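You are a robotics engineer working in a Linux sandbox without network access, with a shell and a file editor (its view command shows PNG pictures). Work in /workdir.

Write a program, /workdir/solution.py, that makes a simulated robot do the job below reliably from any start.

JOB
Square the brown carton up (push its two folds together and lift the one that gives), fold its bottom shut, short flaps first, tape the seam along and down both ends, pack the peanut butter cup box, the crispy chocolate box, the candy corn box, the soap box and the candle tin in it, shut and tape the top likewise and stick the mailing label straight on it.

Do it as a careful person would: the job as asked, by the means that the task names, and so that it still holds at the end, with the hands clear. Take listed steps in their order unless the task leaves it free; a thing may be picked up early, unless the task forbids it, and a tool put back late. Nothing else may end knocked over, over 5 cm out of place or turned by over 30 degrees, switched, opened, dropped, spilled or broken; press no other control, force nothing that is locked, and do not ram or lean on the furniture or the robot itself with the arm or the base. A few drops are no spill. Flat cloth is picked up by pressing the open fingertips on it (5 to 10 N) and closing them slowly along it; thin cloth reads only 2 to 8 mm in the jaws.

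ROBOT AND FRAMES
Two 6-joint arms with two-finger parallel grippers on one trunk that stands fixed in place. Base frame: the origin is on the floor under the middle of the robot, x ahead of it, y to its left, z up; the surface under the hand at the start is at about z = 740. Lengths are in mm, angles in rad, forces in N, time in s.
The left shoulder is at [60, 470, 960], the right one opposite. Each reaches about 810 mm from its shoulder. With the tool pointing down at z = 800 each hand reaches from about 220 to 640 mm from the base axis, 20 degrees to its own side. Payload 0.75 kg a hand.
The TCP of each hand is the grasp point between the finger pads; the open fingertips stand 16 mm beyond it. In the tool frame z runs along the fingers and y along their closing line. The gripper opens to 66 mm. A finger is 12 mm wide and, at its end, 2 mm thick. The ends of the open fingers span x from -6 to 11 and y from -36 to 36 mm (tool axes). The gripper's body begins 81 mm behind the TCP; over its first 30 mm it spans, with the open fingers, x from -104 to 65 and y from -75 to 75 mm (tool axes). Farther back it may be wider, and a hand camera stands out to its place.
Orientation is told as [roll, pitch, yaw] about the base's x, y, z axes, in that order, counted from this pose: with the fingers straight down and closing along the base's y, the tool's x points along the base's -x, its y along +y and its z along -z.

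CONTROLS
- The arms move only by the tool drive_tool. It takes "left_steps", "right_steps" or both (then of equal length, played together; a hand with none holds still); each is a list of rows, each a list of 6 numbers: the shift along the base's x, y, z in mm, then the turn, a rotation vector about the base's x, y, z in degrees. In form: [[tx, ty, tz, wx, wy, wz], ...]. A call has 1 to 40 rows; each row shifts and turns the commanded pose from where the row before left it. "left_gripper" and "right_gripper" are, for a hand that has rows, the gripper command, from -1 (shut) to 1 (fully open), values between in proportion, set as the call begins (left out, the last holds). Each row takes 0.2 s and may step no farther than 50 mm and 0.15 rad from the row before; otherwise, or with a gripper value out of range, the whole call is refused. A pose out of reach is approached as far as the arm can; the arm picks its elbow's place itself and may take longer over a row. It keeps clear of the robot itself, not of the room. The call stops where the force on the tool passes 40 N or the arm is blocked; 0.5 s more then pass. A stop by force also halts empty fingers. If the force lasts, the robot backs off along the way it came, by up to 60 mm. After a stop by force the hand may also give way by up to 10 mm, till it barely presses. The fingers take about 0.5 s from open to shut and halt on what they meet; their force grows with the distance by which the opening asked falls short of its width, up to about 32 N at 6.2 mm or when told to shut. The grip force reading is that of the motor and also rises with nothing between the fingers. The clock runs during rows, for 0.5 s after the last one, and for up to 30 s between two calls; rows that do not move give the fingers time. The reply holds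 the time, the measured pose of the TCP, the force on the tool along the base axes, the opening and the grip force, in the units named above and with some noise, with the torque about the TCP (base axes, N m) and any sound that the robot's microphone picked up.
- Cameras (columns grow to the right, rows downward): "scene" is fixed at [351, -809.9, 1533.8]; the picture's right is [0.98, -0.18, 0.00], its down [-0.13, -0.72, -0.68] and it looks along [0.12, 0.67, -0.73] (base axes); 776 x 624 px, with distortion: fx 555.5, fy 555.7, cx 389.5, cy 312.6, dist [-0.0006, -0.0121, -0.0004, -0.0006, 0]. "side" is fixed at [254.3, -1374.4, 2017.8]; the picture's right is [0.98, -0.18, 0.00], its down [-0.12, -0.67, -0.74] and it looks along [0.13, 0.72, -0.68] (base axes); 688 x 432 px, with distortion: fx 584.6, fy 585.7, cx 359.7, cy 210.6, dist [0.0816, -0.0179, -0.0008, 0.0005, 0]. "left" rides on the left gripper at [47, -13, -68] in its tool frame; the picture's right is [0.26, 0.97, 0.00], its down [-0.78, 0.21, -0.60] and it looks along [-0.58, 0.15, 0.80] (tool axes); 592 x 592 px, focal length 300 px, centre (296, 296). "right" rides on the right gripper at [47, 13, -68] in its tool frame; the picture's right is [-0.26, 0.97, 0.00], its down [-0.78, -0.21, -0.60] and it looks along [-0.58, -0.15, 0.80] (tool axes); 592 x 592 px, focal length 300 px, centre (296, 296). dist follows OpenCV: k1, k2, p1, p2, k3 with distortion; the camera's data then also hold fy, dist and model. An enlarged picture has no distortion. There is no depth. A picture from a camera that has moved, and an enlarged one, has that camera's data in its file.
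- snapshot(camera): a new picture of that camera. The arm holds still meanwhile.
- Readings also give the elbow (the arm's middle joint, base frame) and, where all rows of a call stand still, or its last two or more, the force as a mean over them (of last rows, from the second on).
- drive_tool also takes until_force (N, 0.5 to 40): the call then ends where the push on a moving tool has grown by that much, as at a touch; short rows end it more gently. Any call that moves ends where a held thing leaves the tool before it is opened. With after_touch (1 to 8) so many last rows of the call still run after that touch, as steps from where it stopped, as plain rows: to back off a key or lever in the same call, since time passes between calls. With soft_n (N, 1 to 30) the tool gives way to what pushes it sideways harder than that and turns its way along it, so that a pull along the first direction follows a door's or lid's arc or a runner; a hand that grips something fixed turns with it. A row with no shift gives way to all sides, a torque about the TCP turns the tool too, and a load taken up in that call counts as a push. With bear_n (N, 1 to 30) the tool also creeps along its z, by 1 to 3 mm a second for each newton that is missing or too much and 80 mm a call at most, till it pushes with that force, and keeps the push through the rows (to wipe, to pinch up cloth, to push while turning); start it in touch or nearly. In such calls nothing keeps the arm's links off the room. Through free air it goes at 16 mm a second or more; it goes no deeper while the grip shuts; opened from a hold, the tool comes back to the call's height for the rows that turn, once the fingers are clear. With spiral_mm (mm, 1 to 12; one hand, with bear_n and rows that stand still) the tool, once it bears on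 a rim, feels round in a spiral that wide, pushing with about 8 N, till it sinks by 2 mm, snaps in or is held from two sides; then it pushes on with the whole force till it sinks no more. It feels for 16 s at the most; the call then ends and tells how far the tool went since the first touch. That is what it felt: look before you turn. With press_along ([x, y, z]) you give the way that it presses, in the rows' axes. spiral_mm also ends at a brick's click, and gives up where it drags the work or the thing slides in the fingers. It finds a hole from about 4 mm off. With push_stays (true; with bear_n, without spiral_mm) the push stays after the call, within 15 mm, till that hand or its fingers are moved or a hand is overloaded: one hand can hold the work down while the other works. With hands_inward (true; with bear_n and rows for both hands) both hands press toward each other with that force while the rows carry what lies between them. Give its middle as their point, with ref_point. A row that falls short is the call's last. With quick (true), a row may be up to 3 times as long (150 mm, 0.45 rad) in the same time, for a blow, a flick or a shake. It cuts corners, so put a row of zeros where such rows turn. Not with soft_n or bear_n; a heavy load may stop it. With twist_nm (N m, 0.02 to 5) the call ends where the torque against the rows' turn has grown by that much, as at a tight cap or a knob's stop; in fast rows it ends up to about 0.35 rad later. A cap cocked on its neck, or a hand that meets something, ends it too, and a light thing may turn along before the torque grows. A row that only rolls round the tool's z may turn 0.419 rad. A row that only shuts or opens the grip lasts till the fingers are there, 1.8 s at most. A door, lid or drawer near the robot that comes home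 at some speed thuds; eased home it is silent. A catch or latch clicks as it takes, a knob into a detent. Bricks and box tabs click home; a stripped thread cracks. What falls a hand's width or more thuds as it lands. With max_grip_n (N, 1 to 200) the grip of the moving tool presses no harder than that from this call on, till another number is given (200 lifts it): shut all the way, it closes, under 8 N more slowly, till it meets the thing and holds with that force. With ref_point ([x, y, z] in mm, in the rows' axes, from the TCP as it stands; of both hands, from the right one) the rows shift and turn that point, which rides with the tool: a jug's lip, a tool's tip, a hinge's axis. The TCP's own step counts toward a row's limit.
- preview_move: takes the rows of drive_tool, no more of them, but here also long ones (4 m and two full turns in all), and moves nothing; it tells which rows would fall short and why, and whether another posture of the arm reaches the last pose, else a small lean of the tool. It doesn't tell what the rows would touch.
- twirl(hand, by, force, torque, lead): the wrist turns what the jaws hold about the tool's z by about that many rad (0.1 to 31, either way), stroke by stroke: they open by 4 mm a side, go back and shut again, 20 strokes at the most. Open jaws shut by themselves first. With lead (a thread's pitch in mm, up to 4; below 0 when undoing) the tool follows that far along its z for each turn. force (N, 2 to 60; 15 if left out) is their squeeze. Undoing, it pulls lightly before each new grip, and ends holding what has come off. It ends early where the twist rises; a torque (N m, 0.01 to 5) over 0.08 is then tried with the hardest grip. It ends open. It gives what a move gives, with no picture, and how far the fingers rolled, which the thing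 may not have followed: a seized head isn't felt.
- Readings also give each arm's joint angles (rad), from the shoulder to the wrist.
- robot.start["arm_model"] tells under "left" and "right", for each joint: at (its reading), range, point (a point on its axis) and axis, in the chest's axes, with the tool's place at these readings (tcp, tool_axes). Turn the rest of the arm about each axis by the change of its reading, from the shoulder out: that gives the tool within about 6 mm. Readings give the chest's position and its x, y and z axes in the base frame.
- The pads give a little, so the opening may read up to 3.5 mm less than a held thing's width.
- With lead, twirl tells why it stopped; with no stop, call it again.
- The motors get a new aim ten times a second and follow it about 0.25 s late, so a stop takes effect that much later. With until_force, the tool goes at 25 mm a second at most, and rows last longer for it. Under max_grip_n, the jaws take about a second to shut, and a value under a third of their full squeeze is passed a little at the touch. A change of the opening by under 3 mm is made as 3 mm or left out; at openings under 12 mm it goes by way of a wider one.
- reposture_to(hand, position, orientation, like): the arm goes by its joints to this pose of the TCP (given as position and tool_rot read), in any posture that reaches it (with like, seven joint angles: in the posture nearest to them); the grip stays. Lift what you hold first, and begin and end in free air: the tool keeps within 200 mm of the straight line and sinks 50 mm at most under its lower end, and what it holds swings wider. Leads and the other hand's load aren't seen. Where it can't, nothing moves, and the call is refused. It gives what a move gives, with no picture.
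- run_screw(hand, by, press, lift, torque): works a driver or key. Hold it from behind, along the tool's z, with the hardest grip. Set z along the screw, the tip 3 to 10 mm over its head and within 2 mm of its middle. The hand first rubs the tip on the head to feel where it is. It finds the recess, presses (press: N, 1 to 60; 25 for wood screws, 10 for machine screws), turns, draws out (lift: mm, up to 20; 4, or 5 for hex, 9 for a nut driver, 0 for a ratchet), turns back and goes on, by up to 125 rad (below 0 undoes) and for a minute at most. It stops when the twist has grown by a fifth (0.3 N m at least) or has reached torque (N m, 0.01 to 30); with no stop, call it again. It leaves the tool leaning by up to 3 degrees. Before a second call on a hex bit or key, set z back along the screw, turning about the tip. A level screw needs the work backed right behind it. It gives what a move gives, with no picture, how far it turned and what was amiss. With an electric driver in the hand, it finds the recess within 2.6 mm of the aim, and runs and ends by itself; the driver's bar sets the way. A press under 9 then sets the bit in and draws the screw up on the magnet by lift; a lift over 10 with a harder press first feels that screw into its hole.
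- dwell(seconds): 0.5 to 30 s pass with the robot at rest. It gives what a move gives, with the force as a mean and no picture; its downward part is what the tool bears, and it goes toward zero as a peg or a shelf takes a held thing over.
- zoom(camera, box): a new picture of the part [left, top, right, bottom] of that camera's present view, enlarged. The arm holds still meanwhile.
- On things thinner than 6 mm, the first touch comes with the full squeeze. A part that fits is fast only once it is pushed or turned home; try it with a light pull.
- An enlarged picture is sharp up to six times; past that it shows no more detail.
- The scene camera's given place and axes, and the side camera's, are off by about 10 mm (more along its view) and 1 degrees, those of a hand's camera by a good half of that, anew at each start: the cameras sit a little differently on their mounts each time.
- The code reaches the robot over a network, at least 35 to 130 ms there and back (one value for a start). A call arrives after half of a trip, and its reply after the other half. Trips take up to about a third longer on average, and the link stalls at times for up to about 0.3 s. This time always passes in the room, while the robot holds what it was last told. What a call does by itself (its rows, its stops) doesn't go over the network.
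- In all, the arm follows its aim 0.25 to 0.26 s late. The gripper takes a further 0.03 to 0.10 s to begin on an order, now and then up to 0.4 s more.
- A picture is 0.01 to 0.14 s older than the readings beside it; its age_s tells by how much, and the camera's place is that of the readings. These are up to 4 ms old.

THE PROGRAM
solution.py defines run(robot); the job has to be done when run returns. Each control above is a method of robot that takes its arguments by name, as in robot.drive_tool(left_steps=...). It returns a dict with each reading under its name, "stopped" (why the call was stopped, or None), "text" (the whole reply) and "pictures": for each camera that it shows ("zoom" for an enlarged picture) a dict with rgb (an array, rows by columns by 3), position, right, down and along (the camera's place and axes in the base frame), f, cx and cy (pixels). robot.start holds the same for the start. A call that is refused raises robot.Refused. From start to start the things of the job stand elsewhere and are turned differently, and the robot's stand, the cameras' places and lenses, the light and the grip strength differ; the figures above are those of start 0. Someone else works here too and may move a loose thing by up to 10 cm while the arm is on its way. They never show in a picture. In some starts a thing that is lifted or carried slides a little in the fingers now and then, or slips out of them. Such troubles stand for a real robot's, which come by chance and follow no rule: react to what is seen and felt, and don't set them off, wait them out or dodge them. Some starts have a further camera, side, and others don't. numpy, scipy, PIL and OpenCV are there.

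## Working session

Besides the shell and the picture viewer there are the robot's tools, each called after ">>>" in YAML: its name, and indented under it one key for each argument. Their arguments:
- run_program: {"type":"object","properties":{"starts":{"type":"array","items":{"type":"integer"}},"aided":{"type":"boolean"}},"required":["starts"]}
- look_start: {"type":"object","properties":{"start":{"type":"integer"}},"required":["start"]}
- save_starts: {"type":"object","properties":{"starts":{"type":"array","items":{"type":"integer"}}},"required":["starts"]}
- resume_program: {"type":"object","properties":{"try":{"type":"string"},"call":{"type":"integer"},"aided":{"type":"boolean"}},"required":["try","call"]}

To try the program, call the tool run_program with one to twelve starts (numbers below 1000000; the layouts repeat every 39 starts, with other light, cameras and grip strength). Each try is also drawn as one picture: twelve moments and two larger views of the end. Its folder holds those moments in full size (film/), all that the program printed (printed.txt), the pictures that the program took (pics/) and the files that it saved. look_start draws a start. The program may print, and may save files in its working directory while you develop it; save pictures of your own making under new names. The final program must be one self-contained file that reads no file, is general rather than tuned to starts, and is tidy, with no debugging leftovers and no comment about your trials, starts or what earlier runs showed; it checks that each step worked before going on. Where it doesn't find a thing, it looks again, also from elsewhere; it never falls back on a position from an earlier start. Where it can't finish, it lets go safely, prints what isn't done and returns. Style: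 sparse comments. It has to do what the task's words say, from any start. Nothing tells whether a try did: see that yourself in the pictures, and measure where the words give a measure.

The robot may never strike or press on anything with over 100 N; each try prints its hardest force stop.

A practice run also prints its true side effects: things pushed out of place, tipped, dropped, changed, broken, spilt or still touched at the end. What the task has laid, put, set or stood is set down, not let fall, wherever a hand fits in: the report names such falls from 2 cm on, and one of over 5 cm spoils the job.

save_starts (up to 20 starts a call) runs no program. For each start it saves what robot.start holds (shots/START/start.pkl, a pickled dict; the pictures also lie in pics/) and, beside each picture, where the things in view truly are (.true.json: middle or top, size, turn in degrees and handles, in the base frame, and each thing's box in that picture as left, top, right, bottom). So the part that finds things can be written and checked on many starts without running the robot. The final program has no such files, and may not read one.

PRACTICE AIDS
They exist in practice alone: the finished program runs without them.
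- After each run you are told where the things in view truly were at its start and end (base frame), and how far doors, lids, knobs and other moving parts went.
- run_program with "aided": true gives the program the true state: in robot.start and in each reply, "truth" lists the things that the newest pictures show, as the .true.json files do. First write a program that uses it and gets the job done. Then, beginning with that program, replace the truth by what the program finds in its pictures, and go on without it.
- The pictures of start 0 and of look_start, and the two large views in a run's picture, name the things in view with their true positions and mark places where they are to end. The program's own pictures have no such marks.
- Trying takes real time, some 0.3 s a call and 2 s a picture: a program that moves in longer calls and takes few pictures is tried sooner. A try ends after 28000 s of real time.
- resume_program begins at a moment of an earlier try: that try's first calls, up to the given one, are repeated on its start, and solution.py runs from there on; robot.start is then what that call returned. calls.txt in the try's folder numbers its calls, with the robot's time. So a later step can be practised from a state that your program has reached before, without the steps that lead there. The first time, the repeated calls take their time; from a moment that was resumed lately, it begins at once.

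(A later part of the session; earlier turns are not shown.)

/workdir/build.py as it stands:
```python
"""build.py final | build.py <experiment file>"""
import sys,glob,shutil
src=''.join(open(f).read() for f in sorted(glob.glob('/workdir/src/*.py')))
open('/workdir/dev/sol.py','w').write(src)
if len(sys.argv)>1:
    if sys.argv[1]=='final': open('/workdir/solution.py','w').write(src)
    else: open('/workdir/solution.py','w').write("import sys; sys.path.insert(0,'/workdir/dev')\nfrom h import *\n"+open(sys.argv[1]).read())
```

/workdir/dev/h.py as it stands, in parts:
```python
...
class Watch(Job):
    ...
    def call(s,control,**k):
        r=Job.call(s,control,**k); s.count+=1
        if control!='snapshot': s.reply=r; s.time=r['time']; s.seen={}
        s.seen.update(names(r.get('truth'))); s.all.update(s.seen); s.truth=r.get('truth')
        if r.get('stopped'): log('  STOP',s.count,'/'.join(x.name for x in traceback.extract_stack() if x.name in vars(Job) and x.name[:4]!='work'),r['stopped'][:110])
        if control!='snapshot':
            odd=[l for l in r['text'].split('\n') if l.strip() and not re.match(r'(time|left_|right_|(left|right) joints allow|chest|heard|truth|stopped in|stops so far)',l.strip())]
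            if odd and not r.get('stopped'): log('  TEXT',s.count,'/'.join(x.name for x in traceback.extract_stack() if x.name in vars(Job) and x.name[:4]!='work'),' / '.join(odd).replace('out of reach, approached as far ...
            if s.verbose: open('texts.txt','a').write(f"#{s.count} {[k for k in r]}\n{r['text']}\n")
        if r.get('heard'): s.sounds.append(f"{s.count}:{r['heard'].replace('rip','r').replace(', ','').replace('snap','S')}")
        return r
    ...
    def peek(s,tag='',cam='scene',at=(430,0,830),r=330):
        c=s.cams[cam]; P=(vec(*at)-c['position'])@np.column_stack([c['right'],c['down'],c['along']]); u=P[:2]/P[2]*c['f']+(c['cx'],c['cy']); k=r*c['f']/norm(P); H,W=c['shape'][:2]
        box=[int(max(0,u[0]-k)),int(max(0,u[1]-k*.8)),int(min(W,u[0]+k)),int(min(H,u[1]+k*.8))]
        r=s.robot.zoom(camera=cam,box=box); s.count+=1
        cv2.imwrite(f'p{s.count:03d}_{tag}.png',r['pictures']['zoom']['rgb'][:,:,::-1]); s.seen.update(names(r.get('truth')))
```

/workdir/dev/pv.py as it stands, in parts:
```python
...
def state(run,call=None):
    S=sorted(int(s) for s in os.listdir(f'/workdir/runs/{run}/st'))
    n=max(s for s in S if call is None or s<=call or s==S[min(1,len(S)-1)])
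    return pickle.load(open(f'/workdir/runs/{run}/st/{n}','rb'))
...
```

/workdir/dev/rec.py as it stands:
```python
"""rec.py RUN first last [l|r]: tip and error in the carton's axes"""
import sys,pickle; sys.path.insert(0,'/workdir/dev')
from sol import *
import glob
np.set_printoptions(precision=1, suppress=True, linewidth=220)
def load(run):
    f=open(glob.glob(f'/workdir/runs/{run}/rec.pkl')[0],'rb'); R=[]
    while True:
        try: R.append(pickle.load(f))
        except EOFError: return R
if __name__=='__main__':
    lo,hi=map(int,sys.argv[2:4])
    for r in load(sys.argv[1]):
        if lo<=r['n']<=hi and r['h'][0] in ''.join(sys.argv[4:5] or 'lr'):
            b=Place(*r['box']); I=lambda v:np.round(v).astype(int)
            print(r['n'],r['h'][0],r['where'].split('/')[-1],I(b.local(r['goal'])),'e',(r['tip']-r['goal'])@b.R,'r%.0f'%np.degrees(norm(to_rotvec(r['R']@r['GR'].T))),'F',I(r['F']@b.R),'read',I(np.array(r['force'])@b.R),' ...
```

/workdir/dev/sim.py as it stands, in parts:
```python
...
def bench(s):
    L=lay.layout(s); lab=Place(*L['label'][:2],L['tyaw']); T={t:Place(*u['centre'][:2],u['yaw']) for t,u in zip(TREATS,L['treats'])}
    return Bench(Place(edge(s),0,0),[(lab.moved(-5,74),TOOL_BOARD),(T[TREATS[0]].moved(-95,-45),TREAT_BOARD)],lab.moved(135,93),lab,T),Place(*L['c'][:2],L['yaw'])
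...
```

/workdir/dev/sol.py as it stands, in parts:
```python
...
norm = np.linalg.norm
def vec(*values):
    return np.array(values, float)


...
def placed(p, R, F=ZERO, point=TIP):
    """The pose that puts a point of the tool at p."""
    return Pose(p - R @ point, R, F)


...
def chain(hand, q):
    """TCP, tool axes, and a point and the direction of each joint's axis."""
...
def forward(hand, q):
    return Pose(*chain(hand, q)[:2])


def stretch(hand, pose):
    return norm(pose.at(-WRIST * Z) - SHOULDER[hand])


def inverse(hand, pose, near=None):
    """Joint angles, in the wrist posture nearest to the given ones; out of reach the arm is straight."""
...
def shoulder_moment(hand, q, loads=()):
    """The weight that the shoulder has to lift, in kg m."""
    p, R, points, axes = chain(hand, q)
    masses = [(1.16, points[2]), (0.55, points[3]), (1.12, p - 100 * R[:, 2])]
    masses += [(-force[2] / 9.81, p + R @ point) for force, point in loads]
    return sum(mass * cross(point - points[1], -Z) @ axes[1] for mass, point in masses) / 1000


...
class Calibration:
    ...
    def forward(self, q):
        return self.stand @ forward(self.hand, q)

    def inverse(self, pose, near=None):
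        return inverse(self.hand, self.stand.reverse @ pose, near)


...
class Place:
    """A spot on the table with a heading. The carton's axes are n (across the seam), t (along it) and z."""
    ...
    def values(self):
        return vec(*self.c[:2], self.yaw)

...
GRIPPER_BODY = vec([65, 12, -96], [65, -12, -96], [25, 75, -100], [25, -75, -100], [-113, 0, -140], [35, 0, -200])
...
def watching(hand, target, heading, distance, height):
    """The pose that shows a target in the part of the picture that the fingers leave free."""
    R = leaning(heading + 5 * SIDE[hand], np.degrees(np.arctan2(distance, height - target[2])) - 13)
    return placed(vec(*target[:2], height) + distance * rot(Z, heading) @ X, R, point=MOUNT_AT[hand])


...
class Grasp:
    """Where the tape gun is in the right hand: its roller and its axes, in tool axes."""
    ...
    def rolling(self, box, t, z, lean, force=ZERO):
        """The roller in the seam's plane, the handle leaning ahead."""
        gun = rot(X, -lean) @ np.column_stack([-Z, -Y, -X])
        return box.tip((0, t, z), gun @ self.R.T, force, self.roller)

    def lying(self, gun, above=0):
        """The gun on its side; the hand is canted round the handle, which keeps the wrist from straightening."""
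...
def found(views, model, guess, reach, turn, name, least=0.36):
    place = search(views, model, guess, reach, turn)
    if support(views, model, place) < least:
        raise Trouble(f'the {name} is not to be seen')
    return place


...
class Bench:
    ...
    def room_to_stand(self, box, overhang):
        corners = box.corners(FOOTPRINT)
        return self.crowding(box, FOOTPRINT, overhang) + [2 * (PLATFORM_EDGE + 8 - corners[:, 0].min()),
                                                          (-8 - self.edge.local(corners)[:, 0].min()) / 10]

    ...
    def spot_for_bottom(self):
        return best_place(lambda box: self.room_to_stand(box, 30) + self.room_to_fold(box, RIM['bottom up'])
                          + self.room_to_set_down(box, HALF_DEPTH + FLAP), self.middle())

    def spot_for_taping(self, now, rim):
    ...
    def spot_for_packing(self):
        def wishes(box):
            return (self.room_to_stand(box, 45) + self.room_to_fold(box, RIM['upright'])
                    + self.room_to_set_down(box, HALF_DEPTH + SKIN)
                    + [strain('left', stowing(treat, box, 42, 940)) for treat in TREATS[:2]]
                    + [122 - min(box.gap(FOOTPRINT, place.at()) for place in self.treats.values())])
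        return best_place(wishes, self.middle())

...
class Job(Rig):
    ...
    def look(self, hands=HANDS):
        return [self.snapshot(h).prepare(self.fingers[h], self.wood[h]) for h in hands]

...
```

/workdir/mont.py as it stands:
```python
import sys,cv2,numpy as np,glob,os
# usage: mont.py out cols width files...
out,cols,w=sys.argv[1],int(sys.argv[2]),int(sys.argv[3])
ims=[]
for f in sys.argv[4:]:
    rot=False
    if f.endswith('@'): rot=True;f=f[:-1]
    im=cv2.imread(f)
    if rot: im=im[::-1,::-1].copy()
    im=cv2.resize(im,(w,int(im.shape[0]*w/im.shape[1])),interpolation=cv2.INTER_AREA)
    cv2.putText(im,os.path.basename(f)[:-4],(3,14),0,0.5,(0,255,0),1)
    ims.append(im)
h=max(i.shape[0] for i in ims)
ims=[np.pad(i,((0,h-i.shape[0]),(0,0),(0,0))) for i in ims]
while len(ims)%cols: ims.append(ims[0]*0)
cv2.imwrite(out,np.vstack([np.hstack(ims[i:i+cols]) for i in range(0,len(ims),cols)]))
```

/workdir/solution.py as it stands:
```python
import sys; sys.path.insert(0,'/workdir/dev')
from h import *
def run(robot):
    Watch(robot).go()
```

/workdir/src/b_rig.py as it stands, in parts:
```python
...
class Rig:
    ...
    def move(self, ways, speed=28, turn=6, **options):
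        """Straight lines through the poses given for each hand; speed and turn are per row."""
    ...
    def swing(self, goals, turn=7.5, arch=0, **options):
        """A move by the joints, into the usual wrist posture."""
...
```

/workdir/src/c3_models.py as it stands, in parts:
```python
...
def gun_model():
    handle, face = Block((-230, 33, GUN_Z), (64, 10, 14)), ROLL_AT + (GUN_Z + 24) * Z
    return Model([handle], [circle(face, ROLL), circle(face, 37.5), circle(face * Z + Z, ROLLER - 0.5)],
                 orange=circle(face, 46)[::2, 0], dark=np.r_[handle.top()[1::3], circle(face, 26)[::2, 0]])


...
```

```bash
cd /workdir && cat > dev/t6.py <<'E'
import sys; sys.path.insert(0,'/workdir/dev')
from rec import *
import pv
run=sys.argv[1]; lo,hi=map(int,sys.argv[2:4])
st=pickle.load(open(sorted(glob.glob(f'/workdir/runs/{run}/st/*'),key=lambda f:int(f.split('/')[-1]))[-1],'rb'))
for r in load(run):
    if lo<=r['n']<=hi and r['h'][0] in sys.argv[4]:
        h=r['h']; T=st['arms'][h].true; q=r['q']+T.offsets; P=T.forward(q); pt=P.R.T@(r['tip']-P.p); G=placed(r['goal'],r['GR'],point=pt); g=T.inverse(G,q)
        L=Grasp(10).loads if norm(pt)>100 else []
        print(r['n'],h[0],r['where'].split('/')[-1],f"t{r['t']:.0f}",'q',(q*100).round().astype(int),'dq mrad',((q-g)*1000).round().astype(int),f'M{shoulder_moment(h,q,L):.2f} st{stretch(h,P):.0f}','read',np.round(r['force']).astype(int))
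E
./py dev/t6.py 105_start68 441 456 lr; echo; ./py dev/t6.py 105_start82 404 414 r; echo;  ./py dev/t6.py 105_start75 580 592 r
```

```text
441 l roll t917 q [ 38   3 169   1 141  38] dq mrad [  2   1 -10   3   6   2] M0.69 st447 read [ 1  0 -1]
441 r roll t917 q [145  51 121 -95 109  59] dq mrad [ -6  11 -11  -3   5  11] M1.35 st532 read [ 0 -6  2]
442 l roll t919 q [ 38   3 169   1 141  38] dq mrad [  0  -1 -12   5   6   2] M0.69 st447 read [ 2  0 -2]
442 r roll t919 q [154  64 104 -99 122  57] dq mrad [-7  6 -2  6  4 -5] M1.42 st555 read [ 0 -6  2]
443 l roll t922 q [ 38   3 169   1 141  38] dq mrad [  0  -1 -12   5   6   2] M0.69 st447 read [ 1  0 -1]
443 r roll t922 q [160  75  82 -96 132  50] dq mrad [ -2  19 -30   2   8 -21] M1.49 st579 read [ 0 -8 -5]
444 r face_wall t924 q [ 165   89   77 -110  137   52] dq mrad [ -1   8 -11  -8   1  -6] M1.54 st583 read [  1 -10  -4]
445 r face_wall t925 q [ 165   89   79 -111  138   53] dq mrad [  2   7  10 -11   5   5] M1.53 st582 read [ 0 13 -5]
446 r face_wall t926 q [ 166   90   76 -110  138   51] dq mrad [  6  14 -23  -1   6 -23] M1.54 st584 read [  1 -10  -5]
447 l approach t931 q [  65   67  112   72  122 -150] dq mrad [ 2  0  2  1 -5  2] M1.17 st544 read [-4  4 -1]
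448 l approach t932 q [  65   75  121   77  110 -163] dq mrad [ 4  1  1  2  1 -3] M1.19 st532 read [ 1 -1  2]
449 l approach t933 q [  64   75  120   77  111 -162] dq mrad [-3  5 -5  4  7 -1] M1.19 st533 read [-2  2  0]
450 l run_tape t934 q [  64   76  122   78  109 -165] dq mrad [-5 -7  4  1  6 -4] M1.19 st530 read [-2  4 15]
451 l roll t935 q [  64   76  122   78  109 -165] dq mrad [-5 -7  4  1  6 -4] M1.19 st530 read [-2  3 14]
451 r roll t935 q [ 164   90   79 -111  137   53] dq mrad [  3  50 -43  -5  15 -16] M1.54 st581 read [-1 18 -6]
452 l roll t936 q [  64   76  122   78  109 -165] dq mrad [-5 -7  6  3  6 -6] M1.19 st530 read [-1  0 16]
452 r roll t936 q [ 163   90   81 -109  136   51] dq mrad [ -9  59 -49  10  20 -45] M1.54 st580 read [-4 22 -8]
453 r return_gun t938 q [ 161   90   86 -104  133   54] dq mrad [  56  266 -137 -127  123  -42] M1.53 st575 read [ 1 -6 -5]
454 r return_gun t939 q [ 161   90   94 -102  126   59] dq mrad [  87  279 -227  -77  180 -118] M1.52 st567 read [ 0 -6 -3]
455 r return_gun t941 q [ 159   82  108 -103  113   65] dq mrad [  44  129  -89  -33   55 -125] M1.49 st550 read [-1 -1  0]
456 r take_gun t949 q [  66    0  222  -96   84 -193] dq mrad [  0 -16 -40  80  42 -72] M0.79 st323 read [ 4  3 -6]

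404 r roll t876 q [164  78  77 -95 137  47] dq mrad [  1  11 -15   1   5 -16] M1.50 st583 read [  0 -10  -5]
405 r face_wall t878 q [ 168   93   69 -108  142   49] dq mrad [ -4   6 -10  -9  -2  -3] M1.55 st589 read [  2 -11  -4]
406 r face_wall t879 q [ 169   93   71 -109  142   50] dq mrad [  3   6   9 -10   0   4] M1.55 st587 read [-1 13 -7]
407 r face_wall t880 q [ 169   94   68 -107  142   47] dq mrad [  4  17 -28   2   7 -22] M1.56 st590 read [  2 -10  -5]
411 r roll t889 q [ 169   94   75 -109  141   51] dq mrad [  7  48 -20 -10  12  -1] M1.55 st584 read [-2 21 -8]
412 r return_gun t890 q [ 167   94   82 -101  136   55] dq mrad [  71  267 -119 -125  109   -8] M1.54 st578 read [ 0 -8 -5]
413 r return_gun t892 q [ 166   93   91 -101  128   57] dq mrad [  65  225 -162  -71  127 -122] M1.53 st569 read [ 0 -2 -1]
414 r return_gun t895 q [159  72 108 -95 113  75] dq mrad [ -8  -4 -32  13  18  -2] M1.47 st549 read [-1 10 -5]

580 r roll t1117 q [174  79  73 -93 134  43] dq mrad [ -1  16 -24   2   7 -21] M1.51 st583 read [  2 -10  -6]
581 r face_wall t1119 q [ 179   93   69 -108  138   47] dq mrad [  0   3  -2 -11  -2   3] M1.56 st587 read [  2 -10  -5]
585 r roll t1128 q [ 178   90   75 -108  136   48] dq mrad [ -1   8  -3 -10  -2  -4] M1.55 st582 read [-3 12 -4]
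586 r roll t1129 q [ 177   88   79 -110  135   49] dq mrad [-12  -6  15 -27  -3  -7] M1.54 st579 read [-7 13 -4]
587 r roll t1131 q [ 180   95   71 -116  141   43] dq mrad [  2  -9  32 -13  -6   4] M1.56 st585 read [  2 -10  -4]
588 r roll t1132 q [ 179   90   83 -117  135   52] dq mrad [ 10 -10  29 -24 -14  14] M1.54 st575 read [-8 12 -3]
589 r roll t1133 q [ 179   93   85 -119  134   56] dq mrad [  9  -1  24 -29  -9  18] M1.54 st573 read [-7  2 -1]
590 r roll t1136 q [ 172   73  106 -105  118   63] dq mrad [  9  -3  27 -12 -13  21] M1.47 st550 read [-7 15 -5]
591 r return_gun t1137 q [ 172   72   98 -101  123   54] dq mrad [  0 -14  19  -6  -5  -9] M1.47 st560 read [ 0 -2 -6]
```

```bash
cd /workdir && cat > dev/t7.py <<'E'
import sys; sys.path.insert(0,'/workdir/dev')
from sim import *
G=Grasp(10,vec(5,0,1))
seen=set()
for n in range(39):
    B,flat=bench(n); out=''
    for spot,rim in((B.spot_for_bottom(),927),(B.spot_for_packing(),843)):
        top=rim+2; z=top+12.5
        box=B.spot_for_taping(spot,rim)
        pts=[(-147,top-46,-15),(-136,top-10,-12),(148,z+8,42),(147,top-12,50),(136,top-48,48)]
        S=[stretch('right',G.rolling(box,*p)) for p in pts]; M=[shoulder_moment('right',inverse('right',G.rolling(box,*p)),G.loads) for p in pts]
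        out+=f' {box.values.round().astype(int)} st{max(S):.0f} M{(np.array(M)*100).round().astype(int)} room{max(B.room_to_stand(box,65)):.0f}'
    if out not in seen: print(n,out)
    seen.add(out)
E
./py dev/t7.py; for s in 68 82 75 52; do ./lg 105_start$s 'upri \[.* 5[0-9]\.\|upri \[.* 6[0-9]\.' | head -1; done
```

```text
0  [390 -30  58] st587 M[147 143 142 146 143] room0 [392 -26  57] st564 M[148 143 143 148 146] room0
1  [391 -30  58] st587 M[147 143 142 146 143] room0 [392 -26  57] st564 M[147 143 143 148 146] room0
2  [437 -68  51] st587 M[147 143 142 146 143] room1 [442 -67  50] st564 M[148 143 143 149 146] room0
3  [391 -30  58] st587 M[147 143 142 146 143] room0 [392 -26  57] st564 M[147 143 143 149 146] room0
4  [377 -20  59] st587 M[147 143 142 146 143] room-3 [381 -17  59] st564 M[148 143 143 149 146] room-4
5  [359  -8  62] st587 M[147 143 142 146 143] room-2 [379 -16  59] st564 M[148 143 143 149 146] room-4
6  [436 -68  51] st587 M[147 143 142 146 143] room1 [437 -62  51] st564 M[148 143 143 148 146] room1
7  [390 -30  58] st587 M[147 143 142 146 143] room0 [392 -26  57] st564 M[147 143 143 149 146] room0
8  [376 -19  59] st587 M[147 143 142 146 143] room-3 [378 -16  59] st564 M[148 143 143 148 146] room-3
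9  [436 -68  51] st587 M[147 143 142 146 143] room1 [437 -63  51] st564 M[148 143 143 149 146] room1
12  [376 -20  59] st587 M[147 143 142 146 143] room-3 [381 -17  59] st564 M[148 143 143 149 146] room-4
15  [391 -30  58] st587 M[147 143 142 146 143] room0 [392 -26  57] st564 M[148 143 143 148 146] room0
17  [378 -21  59] st587 M[147 143 142 146 143] room-3 [381 -17  59] st564 M[148 143 143 149 146] room-4
19  [390 -30  58] st587 M[147 143 142 146 143] room0 [392 -25  57] st564 M[148 143 143 149 146] room0
26  [335  19  65] st594 M[150 147 145 149 146] room9 [337  16  64] st567 M[149 144 144 149 147] room6
28  [326  35  66] st602 M[153 150 149 152 149] room26 [326  35  67] st571 M[153 149 146 151 149] room24
34  [338   8  64] st589 M[148 144 143 147 144] room5 [353   1  62] st564 M[148 143 143 149 146] room4
35  [379  -6  60] st597 M[150 147 147 150 147] room14 [381  -9  59] st569 M[150 145 145 150 148] room11
36  [327  34  66] st603 M[153 150 149 152 149] room23 [327  34  67] st571 M[153 149 146 151 149] room23
  [435] upri [378.4 -13.7  55.6] d[0.5 0. ] -0 sl92 lL78 lR72 s0.35
  [545] upri [330.9  32.5  64.1] d[ 1.8 -1.7] -2 sl92  s0.45
  [415] upri [394.3 -24.   54. ] d[3.  0.5] -3 sl92  s0.44
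```

```bash
cd /workdir && cat > dev/t8.py <<'E'
import sys; sys.path.insert(0,'/workdir/dev')
from sim import *
def M(G,box,*p): P=G.rolling(box,*p); return f"{shoulder_moment('right',inverse('right',P),G.loads)*100:.0f}/{stretch('right',P):.0f}"
for box in (Place(326,35,67),Place(381,-17,59)):
  for top in (845,929):
    for pv in (0,10):
        G=Grasp(pv,vec(5,0,1)); print(box,top,pv,'A',[M(G,box,-147,top-46,l) for l in(-15,-10,-5)],'B12',[M(G,box,147,top-12,l) for l in(50,45,40)],'B31',[M(G,box,142,top-31,l) for l in(48,45)])
E
./py dev/t8.py; grep -n "def gun_model" -A22 src/c3_models.py
```

```text
(326.0, 35.0) turned 67.0 845 0 A ['148/539', '145/526', '142/515'] B12 ['145/537', '142/529', '139/521'] B31 ['144/528', '142/523']
(326.0, 35.0) turned 67.0 845 10 A ['153/568', '149/555', '146/543'] B12 ['151/571', '148/563', '145/554'] B31 ['150/561', '148/556']
(326.0, 35.0) turned 67.0 929 0 A ['147/565', '144/555', '140/545'] B12 ['144/559', '141/554', '138/549'] B31 ['142/548', '140/545']
(326.0, 35.0) turned 67.0 929 10 A ['154/596', '150/586', '146/575'] B12 ['151/594', '148/588', '145/583'] B31 ['149/582', '147/579']
(381.0, -17.0) turned 59.0 845 0 A ['144/523', '140/511', '137/499'] B12 ['142/529', '139/520', '136/512'] B31 ['141/519', '139/514']
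(381.0, -17.0) turned 59.0 845 10 A ['148/553', '144/540', '141/528'] B12 ['148/563', '145/554', '142/545'] B31 ['146/552', '145/547']
(381.0, -17.0) turned 59.0 929 0 A ['142/551', '139/540', '135/530'] B12 ['141/551', '138/545', '135/540'] B31 ['139/540', '137/536']
(381.0, -17.0) turned 59.0 929 10 A ['148/582', '144/572', '140/561'] B12 ['148/586', '145/580', '141/575'] B31 ['145/574', '144/570']
185:def gun_model():
186-    handle, face = Block((-230, 33, GUN_Z), (64, 10, 14)), ROLL_AT + (GUN_Z + 24) * Z
187-    return Model([handle], [circle(face, ROLL), circle(face, 37.5), circle(face * Z + Z, ROLLER - 0.5)],
188-                 orange=circle(face, 46)[::2, 0], dark=np.r_[handle.top()[1::3], circle(face, 26)[::2, 0]])
189-
190-
191-def held_gun_model():
192-    blocks = [Drum(ROLL_AT, ROLL, 24), Drum(ZERO, ROLLER, 24), Block((-230, 33, 0), (64, 10, 14))]
193-    return Model(blocks, [circle(ROLL_AT + 24 * Z, 37.5)], orange=np.r_[tuple(circle(ROLL_AT + z * Z, 50)[::4, 0] for z in (-19, 19))])
194-
195-
196-def stuck_label_model(z):
197-    label = Block((0, 0, z), (*vec(*LABEL) / 2, 0.4))
198-    return Model([label], white=label.top(0.9))
```

```bash
cd /workdir && for r in runs/10[0-5]_*; do r=$(basename $r); echo -n "$r: "; ./lg $r | sed -n '/-- square/,/-- stand it bottom/p' | grep "flat \[\|PRINT\|tube \[" | sed 's/ d\[.*sl/ sl/; s/ s0\..*//; s/stopped in //; s/the force on the tool passed its limit/force/; s/the arm was//; s/(hand on.*//; s/  */ /g; s/^ \[[0-9]*\]//' | head -4 | tr '\n' ';' | cut -c1-200; echo; done; ./py dev/t6.py 105_start68 44 52 lr;  ./py dev/rec.py 105_start68 47 51 lr
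```

```text
100_start0: 
100_start13: 
100_start18: 
100_start20: 
100_start3: 
100_start40: 
100_start43: 
100_start46: 
100_start48: 
100_start53: 
100_start6: 
100_start8: 
101_start10:  flat [414.8 -27.7 12.4] sl2 ; tube [413.2 -42.9 14.4] sl92 ;

101_start16:  flat [425.2 0.5 0.2] sl2 ; tube [420.2 -20. 2. ] sl92 ;

101_start22:  flat [418.3 46.9 0. ] sl2 ; tube [421.1 -19.4 1.2] sl92 ;

101_start35:  flat [427.2 91.3 -0.4] sl2 ; tube [422.3 -14. 0.4] sl92 ;

102_start94: 
103_start52:  flat [425.8 -18.3 3.3] sl2 ; tube [422. -32.4 5.4] sl92 ;

103_start57:  flat [420.3 5.4 1.1] sl2 ; tube [415.1 -22.5 2.6] sl92 ;

103_start67:  flat [459.8 144.7 3.2] sl2 ; PRINT the fold does not give; flat [460.6 129.1 3.1] sl2 ; flat [464.8 141.7 2.9] sl2 ;

103_start68:  flat [423.3 -10.7 14.3] sl2 ; flat [420.4 -9.8 16.3] sl2 ; PRINT row 5 (right hand): blocked; flat [475.1 -23.2 19. ] sl2 ;

103_start75:  flat [463.8 139.4 2. ] sl2 ; PRINT the right hand cannot reach [461. 79. 888.]; tube [458.2 42.6 -0.2] sl34 ; PRINT a finger has slipped over its fold;

103_start82:  flat [460.8 52.9 -1.4] sl2 ; tube [456.9 -20.6 1.8] sl92 ;

104_start52: 
105_start52:  flat [425.3 -18.1 4. ] sl2 ; tube [421.3 -29.7 5.2] sl92 ;

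105_start57:  flat [415.7 -3.2 -3. ] sl2 ; flat [421. 6.8 0.9] sl2 ; tube [419.1 -23.1 3. ] sl92 ;

105_start67:  flat [501.8 147.4 -7.2] sl2 ; PRINT row 11 (right hand): blocked ; flat [515.2 120.8 -8.7] sl2 ; flat [494. 148. -5.3] sl2 ;

105_start68:  flat [418.7 -17.1 7.9] sl2 ; PRINT row 22 (left hand): force at 40 N; tube [437.1 -93.2 2.7] sl31 ; tube [ 430.6 -104.7 4. ] sl92 ;

105_start75:  flat [488.9 143.1 -4.6] sl2 ; PRINT row 11 (right hand): blocked; flat [502.5 110.5 -9.3] sl2 ; flat [496.2 141.9 -4.2] sl2 ;

105_start82:  flat [460.8 54. -1.8] sl2 ; tube [458.5 -21.5 -0.4] sl92 ;

44 l square_up t86 q [ 48  54 206 114  47 -39] dq mrad [ 2 -3 -2 -1 -2 13] M0.87 st362 read [-4  3  9]
44 r square_up t86 q [ 55  65 161  21  82  28] dq mrad [ 2  0 -6  4  6  4] M1.04 st462 read [-4 -3  1]
45 l square_up t86 q [ 48  54 206 115  46 -40] dq mrad [ 2 -3 -2  8 -5  8] M0.87 st362 read [-1  1 11]
45 r square_up t86 q [ 55  65 162  21  81  27] dq mrad [-2  2  3  7 -1 -6] M1.04 st460 read [1 0 2]
46 l square_up t87 q [ 48  54 206 116  46 -42] dq mrad [  2  -3   1  16  -5 -11] M0.87 st361 read [ 0  1 16]
46 r square_up t87 q [ 55  65 162  21  82  27] dq mrad [-2  2  3  2  2 -1] M1.04 st460 read [-4 -2  0]
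47 l square_up t88 q [ 48  54 207 117  46 -43] dq mrad [  2  -5   5  29  -5 -29] M0.87 st361 read [-1  0 19]
47 r square_up t88 q [ 55  65 161  21  83  28] dq mrad [ -2   2 -11   2  13   9] M1.05 st463 read [-4 -2  1]
48 l square_up t89 q [ 49  54 206 116  46 -41] dq mrad [-10  -7  11  27  -4 -26] M0.88 st363 read [-7 13 19]
48 r square_up t89 q [ 57  66 159  21  83  30] dq mrad [  9   0 -10   6  14   7] M1.05 st465 read [ -4 -10   3]
49 l square_up t90 q [ 49  54 206 115  46 -41] dq mrad [ -8  -7   8  17  -4 -26] M0.88 st363 read [-12  27  23]
49 r square_up t90 q [ 57  66 159  21  83  31] dq mrad [ 11   1 -13   4  16  18] M1.05 st466 read [ -3 -21   5]
50 l square_up t93 q [ 49  54 205 115  46 -41] dq mrad [ -4  -2  -1  20  -7 -24] M0.88 st365 read [-6 18 14]
50 r square_up t93 q [ 61  51 166  12  81  41] dq mrad [ 5  9 -9 -5  6  9] M1.00 st453 read [  8 -10   0]
51 l square_up t98 q [ 54  61 193 161  55 -79] dq mrad [-14 -55 -24 -71 -39  36] M0.97 st393 read [0 0 6]
51 r square_up t98 q [ 81  25 175 -29  67  90] dq mrad [-50 -61  92  31 -59 -56] M0.88 st434 read [2 2 5]
52 l let_go t99 q [ 54  61 193 161  55 -77] dq mrad [ 0  0 -2 -5 -4 12] M0.97 st394 read [ 0  0 -2]
52 r let_go t99 q [ 81  24 175 -29  66  90] dq mrad [-2 -2  5  0 -8  0] M0.88 st433 read [ 3  2 -1]
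47 l square_up [  0 213 741] e [ 0.4 -1.6  1.8] r1 F [0 0 0] read [-1  0 19] o0 
47 r square_up [   0 -179  753] e [1.6 0.2 1.6] r1 F [0 0 0] read [-4 -2  1] o66 
48 l square_up [  0 207 741] e [2.2 2.9 1.5] r1 F [ 0 -4 -1] read [-5 14 19] o0 
48 r square_up [   0 -173  753] e [-1.4  5.4  2.4] r0 F [0 5 0] read [-5 -9  3] o66 
49 l square_up [  0 207 741] e [2.3 2.4 1.7] r1 F [  0 -14  -4] read [-8 28 23] o0 
49 r square_up [   0 -173  753] e [-1.3  6.3  2.6] r1 F [ 0 16  0] read [ -6 -21   5] o66 
50 l square_up [  0 208 741] e [ 4.1 -0.2  1.5] r1 F [  0 -10  -2] read [-4 18 14] o0 
50 r square_up [   0 -161  811] e [-0.4  2.  -2.3] r0 F [ 0 11 -1] read [  6 -11   0] o66 
51 l square_up [  0 129 748] e [21.9 -0.8 24.6] r4 F [ 0 -5  0] read [0 0 6] o0 
51 r square_up [  0 -84 919] e [ -1.2 -25.8   1. ] r1 F [  0   5 -10] read [2 1 5] o66 grep: /workdir/runs/102_start94/log.txt: No such file or directory
```

```bash
cd /workdir && ./py dev/rec.py 105_start57 489 517 r q | grep take_gun | cut -c1-150; ./py dev/rec.py 105_start57 578 612 r q | grep take_gun | cut -c1-150; grep -n "^ *51[56]\b" runs/105_start57/calls.txt | cut -c1-330; ./py - <<'E'
import pv
for c in (478,511,526,597): s=pv.state('105_start57',c); s=s if isinstance(s,dict) else s.__dict__; print(c,s['bench'].gun,s['gun_home'],s['carton'].place, s['bench'].label)
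E
./py dev/pv.py 105_start57 3 400 492 513 599
```

```text
491 r take_gun [-235 -209  907] e [0.7 1.1 0. ] r0 F [0 0 0] read [1 0 2] o66 [  68    0  230 -108   75 -182] 
493 r take_gun [-232 -212  816] e [-1.6 -1.  -1.4] r1 F [0 0 0] read [0 0 0] o66 [  55   21  241 -166   42 -109] 
494 r take_gun [-232 -212  816] e [ 0.4  2.6 -2.4] r0 F [0 0 0] read [ 1  0 -2] o66 [  56   21  241 -166   42 -109] 
495 r take_gun [-232 -212  816] e [-0.1 -0.9  0.5] r0 F [0 0 0] read [-1  0 -2] o66 [  55   21  241 -166   42 -111] 
497 r take_gun [-231 -211  796] e [-0.2 -1.   2.3] r0 F [0 0 0] read [2 1 1] o66 [  52   26  242 -191   39  -83] 
498 r take_gun [-230 -211  756] e [ 0.6 -0.1  2.4] r0 F [0 0 0] read [1 0 2] o66 [  47   40  244 -250   42  -22] 
499 r take_gun [-230 -211  756] e [-0.1 -0.7  1.3] r0 F [0 0 0] read [ 1 -1  2] o66 [  46   40  244 -253   42  -20] 
500 r take_gun [-230 -211  756] e [-0.5 -1.   0.3] r0 F [0 0 0] read [1 0 3] o22 [  46   41  244 -254   43  -19] 
501 r take_gun [-233 -213  907] e [  4.8  -2.  -11.3] r4 F [0 0 0] read [ 1  0 -3] o0 [  64    3  230 -113   68 -174] 
512 r take_gun [-232 -214  907] e [-0.1 -0.3 -1.6] r0 F [0 0 0] read [1 0 2] o66 [  66    2  228 -108   75 -183] 
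514 r take_gun [-290 -226  817] e [-0.9 -1.3 -0.7] r0 F [0 0 0] read [ 0 -1  3] o66 [  47   16  261 -211   55 -104] 
516 r take_gun [-289 -225  797] e [-0.9 -1.9 12.8] r2 F [0 0 0] read [-2  3  5] o66 [  44   19  263 -229   56  -85] 
579 r take_gun [-288 -229  908] e [ 0.6  0.9 -2. ] r0 F [0 0 0] read [1 0 2] o66 [  61  -10  253 -147   73 -181] 
581 r take_gun [-280 -233  817] e [-1.1  1.3 -2.7] r0 F [0 0 0] read [ 1 -1  1] o66 [  48   19  257 -206   55 -107] 
582 r take_gun [-280 -233  817] e [-0.4  0.1 -1.9] r1 F [0 0 0] read [ 0  0 -4] o66 [  47   18  256 -203   53 -111] 
584 r take_gun [-279 -233  797] e [3.3 1.5 1.2] r1 F [0 0 0] read [0 1 1] o66 [  44   24  256 -224   52  -89] 
585 r take_gun [-279 -232  756] e [ 4.3 -3.   7.5] r1 F [0 0 0] read [-5  5 16] o65 [  37   38  255 -260   56  -50] 
586 r take_gun [-279 -232  756] e [ 5.4 -3.7  7. ] r3 F [0 0 0] read [-3  3 21] o65 [  37   39  256 -263   60  -46] 
587 r take_gun [-279 -232  756] e [ 4.5 -4.   6.8] r4 F [0 0 0] read [-3  3 27] o65 [  38   40  257 -265   64  -42] 
588 r take_gun [-279 -232  756] e [ 4.8 -4.3  7.4] r5 F [0 0 0] read [-2  0 30] o65 [  38   41  257 -266   67  -38] 
589 r take_gun [-279 -232  756] e [4.9 2.  2.1] r5 F [0 0 0] read [ 2  1 25] o27 [  38   43  258 -269   67  -36] 
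598 r take_gun [-281 -234  910] e [-0.7 -0.5 -0.8] r0 F [0 0 0] read [ 0 -1  1] o66 [  60   -8  248 -141   74 -180] 
599 r take_gun [-281 -234  908] e [-0.4 -0.4 -0.7] r0 F [0 0 0] read [1 1 2] o66 [  60   -7  249 -145   74 -182] 
601 r take_gun [-276 -227  817] e [-1.2  3.3  0.4] r0 F [0 0 0] read [1 0 2] o66 [  50   16  256 -195   51 -108] 
602 r take_gun [-276 -227  817] e [-0.3  1.1  0. ] r0 F [0 0 0] read [-2  1  1] o66 [  49   16  254 -194   50 -110] 
604 r take_gun [-276 -226  796] e [ 0.2 -0.1 -1. ] r0 F [0 0 0] read [0 0 1] o66 [  46   24  255 -216   49  -86] 
605 r take_gun [-275 -226  756] e [ 4.6 -4.6  5.3] r2 F [0 0 0] read [-6  5 18] o66 [  39   38  254 -259   54  -40] 
606 r take_gun [-275 -226  756] e [ 5.2 -5.1  5.1] r3 F [0 0 0] read [ 0 -1 17] o66 [  39   40  255 -262   58  -36] 
607 r take_gun [-275 -226  756] e [ 5.  -4.9  5.4] r4 F [0 0 0] read [ 1 -1 20] o66 [  39   40  256 -263   60  -33] 
608 r take_gun [-275 -226  756] e [ 4.  -4.3  4.7] r5 F [0 0 0] read [ 5 -5 19] o66 [  39   41  256 -265   63  -30] 
609 r take_gun [-275 -226  756] e [2.7 1.2 1.4] r5 F [0 0 0] read [ 2 -1 21] o24 [  40   42  257 -266   63  -28] 
610 r take_gun [-277 -228  908] e [ -6.8   6.9 -11.3] r0 F [0 0 0] read [ 0 -1 -7] o22 [  64   -6  250 -139   75 -174] 
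515:515 979.7 s snapshot
516:516 981.6 s drive_tool
478 (599.4, -356.9) turned 5.5 (599.4, -356.9) turned 5.5 (369.2, 18.3) turned 1.3 (472.7, -462.0) turned 5.1
511 (604.1, -359.7) turned 5.0 (599.4, -356.9) turned 5.5 (401.4, -30.9) turned 52.8 (472.7, -462.0) turned 5.1
526 (577.6, -370.9) turned 18.3 (599.4, -356.9) turned 5.5 (401.4, -30.9) turned 52.8 (472.7, -462.0) turned 5.1
597 (589.1, -372.5) turned 16.9 (599.4, -356.9) turned 5.5 (401.1, -30.8) turned 52.8 (472.7, -462.0) turned 5.1Traceback (most recent call last):
  File "/workdir/dev/pv.py", line 23, in <module>
    else: subprocess.run(['python3','/workdir/mont.py','/workdir/v/a.png',sys.argv[2],sys.argv[3]]+[F[int(c)] for c in sys.argv[4:]])
                                                                                                    ~^^^^^^^^
KeyError: 599
```

View /workdir/v/a.png

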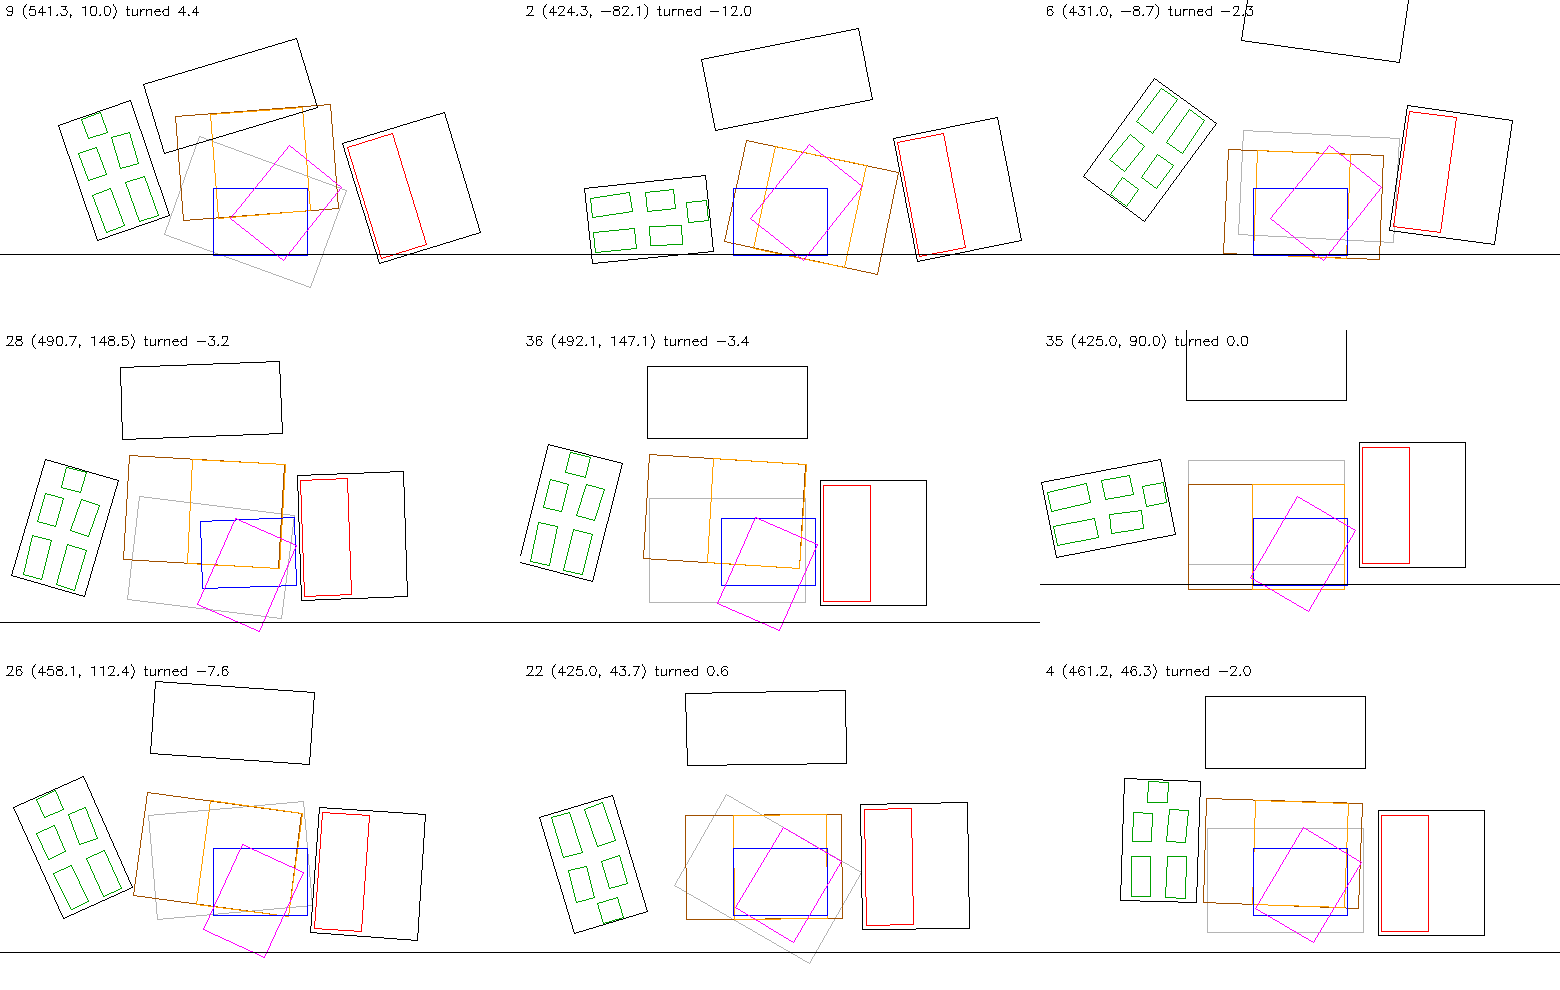

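```bash
cd /workdir && cat > dev/t9.py <<'E'
"""t9.py RUN name: the truth of a thing over the run's snapshots"""
import sys,pickle,glob
last=None
for f in sorted(glob.glob(f'/workdir/runs/{sys.argv[1]}/vw/*')):
    sys.path.insert(0,'/workdir/dev'); import sol
    T=pickle.load(open(f,'rb'))[1] or []
    for t in T:
        if sys.argv[2] in t['name']:
            v=(t.get('centre'),t.get('yaw'),t.get('tilt'))
            if v!=last: print(f[-3:],*v,end=' | '); last=v
print()
E
./py dev/t9.py 105_start52 'tape gun'; ./py dev/t9.py 105_start82 'tape gun'; ./py dev/t9.py 105_start75 'tape gun'; ./py dev/rec.py 105_start52 468 500 r | cut -c1-120
```

```text
004 [449.0, -346.0, 775.0] 8.0 0 | 118 [581.0, -152.0, 1037.0] 39.0 90 | 119 [581.0, -152.0, 1037.0] 42.0 90 | 417 [459.0, -350.0, 775.0] 7.0 0 | 431 [575.0, -153.0, 1014.0] -152.0 90 | 432 [575.0, -153.0, 1014.0] -153.0 90 | 486 [456.0, -351.0, 775.0] 7.0 0 | 516 [455.0, -311.0, 775.0] -24.0 0 | 
004 [408.0, -277.0, 775.0] 0.0 0 | 108 [574.0, -139.0, 1038.0] 60.0 97 | 289 [419.0, -285.0, 775.0] -3.0 0 | 381 [565.0, -144.0, 1012.0] 56.0 97 | 434 [411.0, -285.0, 775.0] -1.0 0 | 446 [565.0, -146.0, 1013.0] 56.0 96 | 509 [410.0, -279.0, 775.0] -2.0 0 | 521 [564.0, -151.0, 1014.0] -145.0 89 | 522 [564.0, -151.0, 1014.0] -146.0 89 | 581 [422.0, -284.0, 775.0] -3.0 0 | 
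004 [407.0, -177.0, 775.0] 0.0 0 | 183 [408.0, -177.0, 775.0] 0.0 0 | 272 [530.0, -52.0, 1038.0] 68.0 96 | 273 [530.0, -51.0, 1038.0] 68.0 96 | 348 [409.0, -179.0, 775.0] 0.0 0 | 544 [409.0, -180.0, 775.0] 0.0 0 | 557 [528.0, -60.0, 1012.0] 65.0 96 | 558 [528.0, -60.0, 1012.0] 66.0 96 | 606 [412.0, -177.0, 775.0] 0.0 0 | 637 [411.0, -177.0, 775.0] 0.0 0 | 
468 r roll [  0 136 802] e [-3.9 -2.5 -6.8] r1 F [ 0 -5  0] read [ 6 10 -6] o23 snap, rip, snap
469 r return_gun [  0 154 817] e [-3.6  0.5 -0.3] r1 F [0 0 0] read [-6 -4 -5] o23 
472 r return_gun [   0 -110  895] e [-2.1 -2.6 -0.4] r0 F [0 0 0] read [-6  1 -6] o22 
473 r return_gun [-243 -223  952] e [-0.1 -1.1 -0.2] r1 F [0 0 0] read [ 6 -1 -5] o22 
474 r return_gun [-266 -230  937] e [ 0.  -0.3  0.4] r1 F [0 0 0] read [ 4 -2 -5] o22 
475 r return_gun [-264 -227  806] e [-1.6 -0.1 -1.8] r0 F [0 0 0] read [ 2  0 -3] o22 
476 r return_gun [-264 -227  806] e [ 1.6 -0.1  0.2] r0 F [0 0 0] read [ 1  1 -6] o22 
477 r return_gun [-263 -227  758] e [ 1.  -3.3  4.5] r2 F [0 0 0] read [0 0 2] o22 
478 r return_gun [-263 -227  758] e [-0.5 -2.7  1.8] r1 F [0 0 0] read [0 0 2] o22 
479 r return_gun [-263 -227  758] e [-0.7 -3.   1.8] r1 F [0 0 0] read [ 2 -1  0] o66 
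480 r return_gun [-265 -229  877] e [ 0.1  0.3 -0.4] r0 F [0 0 0] read [-1  0 -2] o66 
481 r rise [-265 -229  924] e [-0.   0.5 -2.9] r0 F [0 0 0] read [ 0  0 -2] o66 
482 r inspect [-164  -52 1045] e [-1.9  0.6 -1.2] r1 F [0 0 0] read [ 1  0 -3] o66 
485 r tape [ -68 -204  942] e [-0.7 -0.5 -2.5] r0 F [0 0 0] read [-5  4 -1] o66 
488 r seek [-374 -315  992] e [-0.9  1.2 -0.8] r0 F [0 0 0] read [ 2 -3  1] o66 
490 r approach [-435 -321  937] e [ 0.7 -0.7  4.3] r1 F [0 0 0] read [ 2 -1  2] o52 
491 r approach [-369 -295  924] e [2.3 0.3 3.1] r1 F [0 0 0] read [ 1 -1  1] o52 
492 r approach [-369 -295  833] e [0.9 0.9 0.6] r0 F [0 0 0] read [-1  1  2] o52 
493 r label [-345 -320  831] e [-0.4  1.4 -1. ] r1 F [0 0 0] read [-2  2  2] o52 
494 r label [-345 -320  831] e [ 0.4  0.2 -0.6] r1 F [0 0 0] read [ 0 -1 -4] o52 
495 r label [-345 -320  831] e [-0.4  0.3 -0.8] r1 F [0 0 0] read [-2  4  0] o0 
496 r label [-335 -330  948] e [-0.3 -0.9 -1. ] r0 F [0 0 0] read [ 0  1 -4] o0 
497 r label [-40 -16 952] e [ 0.3  1.1 -0.2] r0 F [0 0 0] read [-4  2  1] o0 
498 r label [-40 -16 923] e [-0.3  1.  -0.6] r0 F [0 0 0] read [ 0 -1  1] o0 
```

```bash
cd /workdir && cat > exp/r2.py <<'E'
def run(robot):
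    s=Watch(robot,'105_start57',511)
    right=s.arms['right']; plain=Grasp()
    s.swing({'right': plain.lying(s.bench.gun,150)})
    gun=s.bench.gun=found(s.look(['right']),gun_model(),s.bench.gun,130,45,'tape gun')
    s.move({'right':plain.lying(gun,60)})
    for cam in ('scene','side'):
        try: s.peek('a',cam,(270,-440,860),200)
        except Exception as e: log(e)
    s.swing({'left':watching('left',vec(270,-440,840),85,420,1010)})
    s.look(['left'])
    P=right.pose; log(P.p+GRIPPER_BODY@P.R.T, chain('right',right.angles)[2])
E
python3 build.py exp/r2.py; grep -n "def best_pose" -A16 src/c2_vision.py src/c3_models.py | cut -d- -f3- | cut -c1-170
```

```text
src/c3_models.py:127:def best_pose(views, model, make, values):
    """The values, within 15 of those given, for which the model fits best at the pose that is made from them."""
    offsets = np.array(list(itertools.product(range(-2, 3), repeat=len(values))))
    for step in (4, 2, 1, 0.5):
        values = max(values + step * offsets,
                     key=lambda v: merit([view.within(make(*v)) for view in views], model, ZERO, max(step, 1))[0])
    return values, support([view.within(make(*values)) for view in views], model, Place(0, 0, 0))


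FLAPS = list(itertools.product(('short', 'long'), HANDS))


def carton_model(shape, slant, angles):
    """The twelve plates; the angles are those of the flaps at the upper or the near end."""
    standing, blocks = shape in RIM, []
    turn = np.eye(3) if standing else rot(Y, -90)
    centre = Z * (RIM[shape] - HALF_DEPTH if standing else TABLE + 4 + 85 * sin(slant))
```

>>> resume_program:
  try: "105_start57"
  call: 511

```text
start 57: the program ran to its end; ended at 981 s after 7 calls; force stops 0; side effects: none; picture: runs/106_start57/film.png
truly, at the start (base frame, mm): brown carton middle [407.0, 74.0, 742.0], turned -82.0 degrees; peanut butter cup box middle [523.0, 291.0, 760.0], turned 177.0 degrees; brown carton inside top [363.0, 67.0, 828.0], turned -82.0 degrees; crispy chocolate box middle [528.0, 384.0, 759.0], turned 179.0 degrees; candy corn box middle [658.0, 284.0, 761.0], turned 174.0 degrees; soap box middle [658.0, 377.0, 761.0], turned 177.0 degrees; candle tin middle [749.0, 335.0, 764.0], turned 87.0 degrees; mailing label middle [466.0, -459.0, 821.0], turned -85.0 degrees; brown carton back bottom flap middle [338.0, -108.0, 752.0], turned to 0.0 degrees (shut 90.0, open 0.0); brown carton back wall middle [431.0, -95.0, 752.0], turned to 178.0 degrees (shut 90.0, open 0.0); brown carton front bottom flap middle [314.0, 61.0, 742.0], turned to 0.0 degrees (shut 90.0, open 0.0); brown carton right bottom flap middle [347.0, -142.0, 745.0], turned to -0.0 degrees (shut 90.0, open 0.0); brown carton left bottom flap middle [313.0, 96.0, 749.0], turned to 0.0 degrees (shut 90.0, open 0.0); brown carton right wall middle [436.0, -130.0, 745.0], turned to 2.0 degrees (shut 90.0, open 0.0); brown carton left wall middle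 [402.0, 108.0, 749.0], turned to 2.0 degrees (shut 90.0, open 0.0); brown carton back top flap middle [524.0, -81.0, 752.0], turned to 0.0 degrees (shut 90.0, open 0.0)
truly, at the end (base frame, mm): brown carton middle [443.0, 43.0, 792.0], turned -37.0 degrees; peanut butter cup box middle [350.0, -47.0, 760.0], turned 148.0 degrees; brown carton inside top [391.0, -26.0, 748.0], turned -37.0 degrees; crispy chocolate box middle [382.0, 24.0, 760.0], turned 144.0 degrees; candy corn box middle [382.0, 27.0, 788.0], turned 144.0 degrees; soap box middle [321.0, -14.0, 792.0], turned 142.0 degrees; candle tin middle [379.0, -56.0, 791.0], turned 62.0 degrees; mailing label middle [466.0, -459.0, 821.0], turned -85.0 degrees; black tape gun middle [419.0, -366.0, 775.0], turned 18.0 degrees; tool board middle [454.0, -385.0, 743.0], turned -85.0 degrees; label feeder middle [492.0, -456.0, 783.0], turned -85.0 degrees; brown carton back top flap middle [364.0, -72.0, 869.0], turned to 53.3 degrees (shut 90.0, open 0.0); brown carton left top flap middle [331.0, 20.0, 840.0], turned to 88.9 degrees (shut 90.0, open 0.0); brown carton front top flap middle [422.0, 15.0, 869.0], turned to 52.8 degrees (shut 90.0, open 0.0); brown carton back wall middle [343.0, -100.0, 792.0], turned to 92.2 degrees (shut 90.0, open 0.0); brown carton right top flap middle [455.0, -77.0, 837.0], turned to 92.9 degrees (shut 90.0, open 0.0)
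truly, parts that move: brown carton back bottom flap turns from 90 (shut) to 0 (open) degrees: 0 at the start, 0 to 90.4 on the way, 90 at the end; brown carton back wall turns from 90 (shut) to 0 (open) degrees: 178 at the start, 45 to 178 on the way, 92.2 at the end; brown carton front bottom flap turns from 90 (shut) to 0 (open) degrees: 0 at the start, 0 to 90.4 on the way, 90 at the end; brown carton right bottom flap turns from 90 (shut) to 0 (open) degrees: -0 at the start, -0.1 to 155.1 on the way, 90.2 at the end; brown carton left bottom flap turns from 90 (shut) to 0 (open) degrees: 0 at the start, -0.5 to 155.7 on the way, 89.7 at the end; brown carton right wall turns from 90 (shut) to 0 (open) degrees: 2 at the start, 2 to 135 on the way, 87.8 at the end; brown carton left wall turns from 90 (shut) to 0 (open) degrees: 2 at the start, 2 to 135 on the way, 87.8 at the end; brown carton back top flap turns from 90 (shut) to 0 (open) degrees: 0 at the start, 0 to 90.3 on the way, 53.3 at the end
```

```bash
cd /workdir && tail -12 runs/106_start57/log.txt | cut -c1-200; ls runs/106_start57/*.png runs/106_start57/pics | tail -8; python3 mont.py v/a.png 2 620 runs/106_start57/p5*.png $(ls runs/106_start57/pics/*left.png | tail -1)
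```

```text
[[ 372.5 -366.6  933.6]
 [ 365.7 -345.9  923.5]
 [ 360.7 -440.   940.9]
 [ 318.3 -310.8  877.6]
 [ 219.6 -438.2  861.2]
 [ 277.6 -357.9  986.4]] [[  60.  -470.   960. ]
 [  60.  -470.   960. ]
 [ 155.6 -422.5 1246.7]
 [ 252.2 -374.6  966.8]
 [ 252.2 -374.6  966.8]
 [ 252.2 -374.6  966.8]]
563_right.json
563_right.png
565_zoom.json
565_zoom.png
566_zoom.json
566_zoom.png
568_left.json
568_left.png
```

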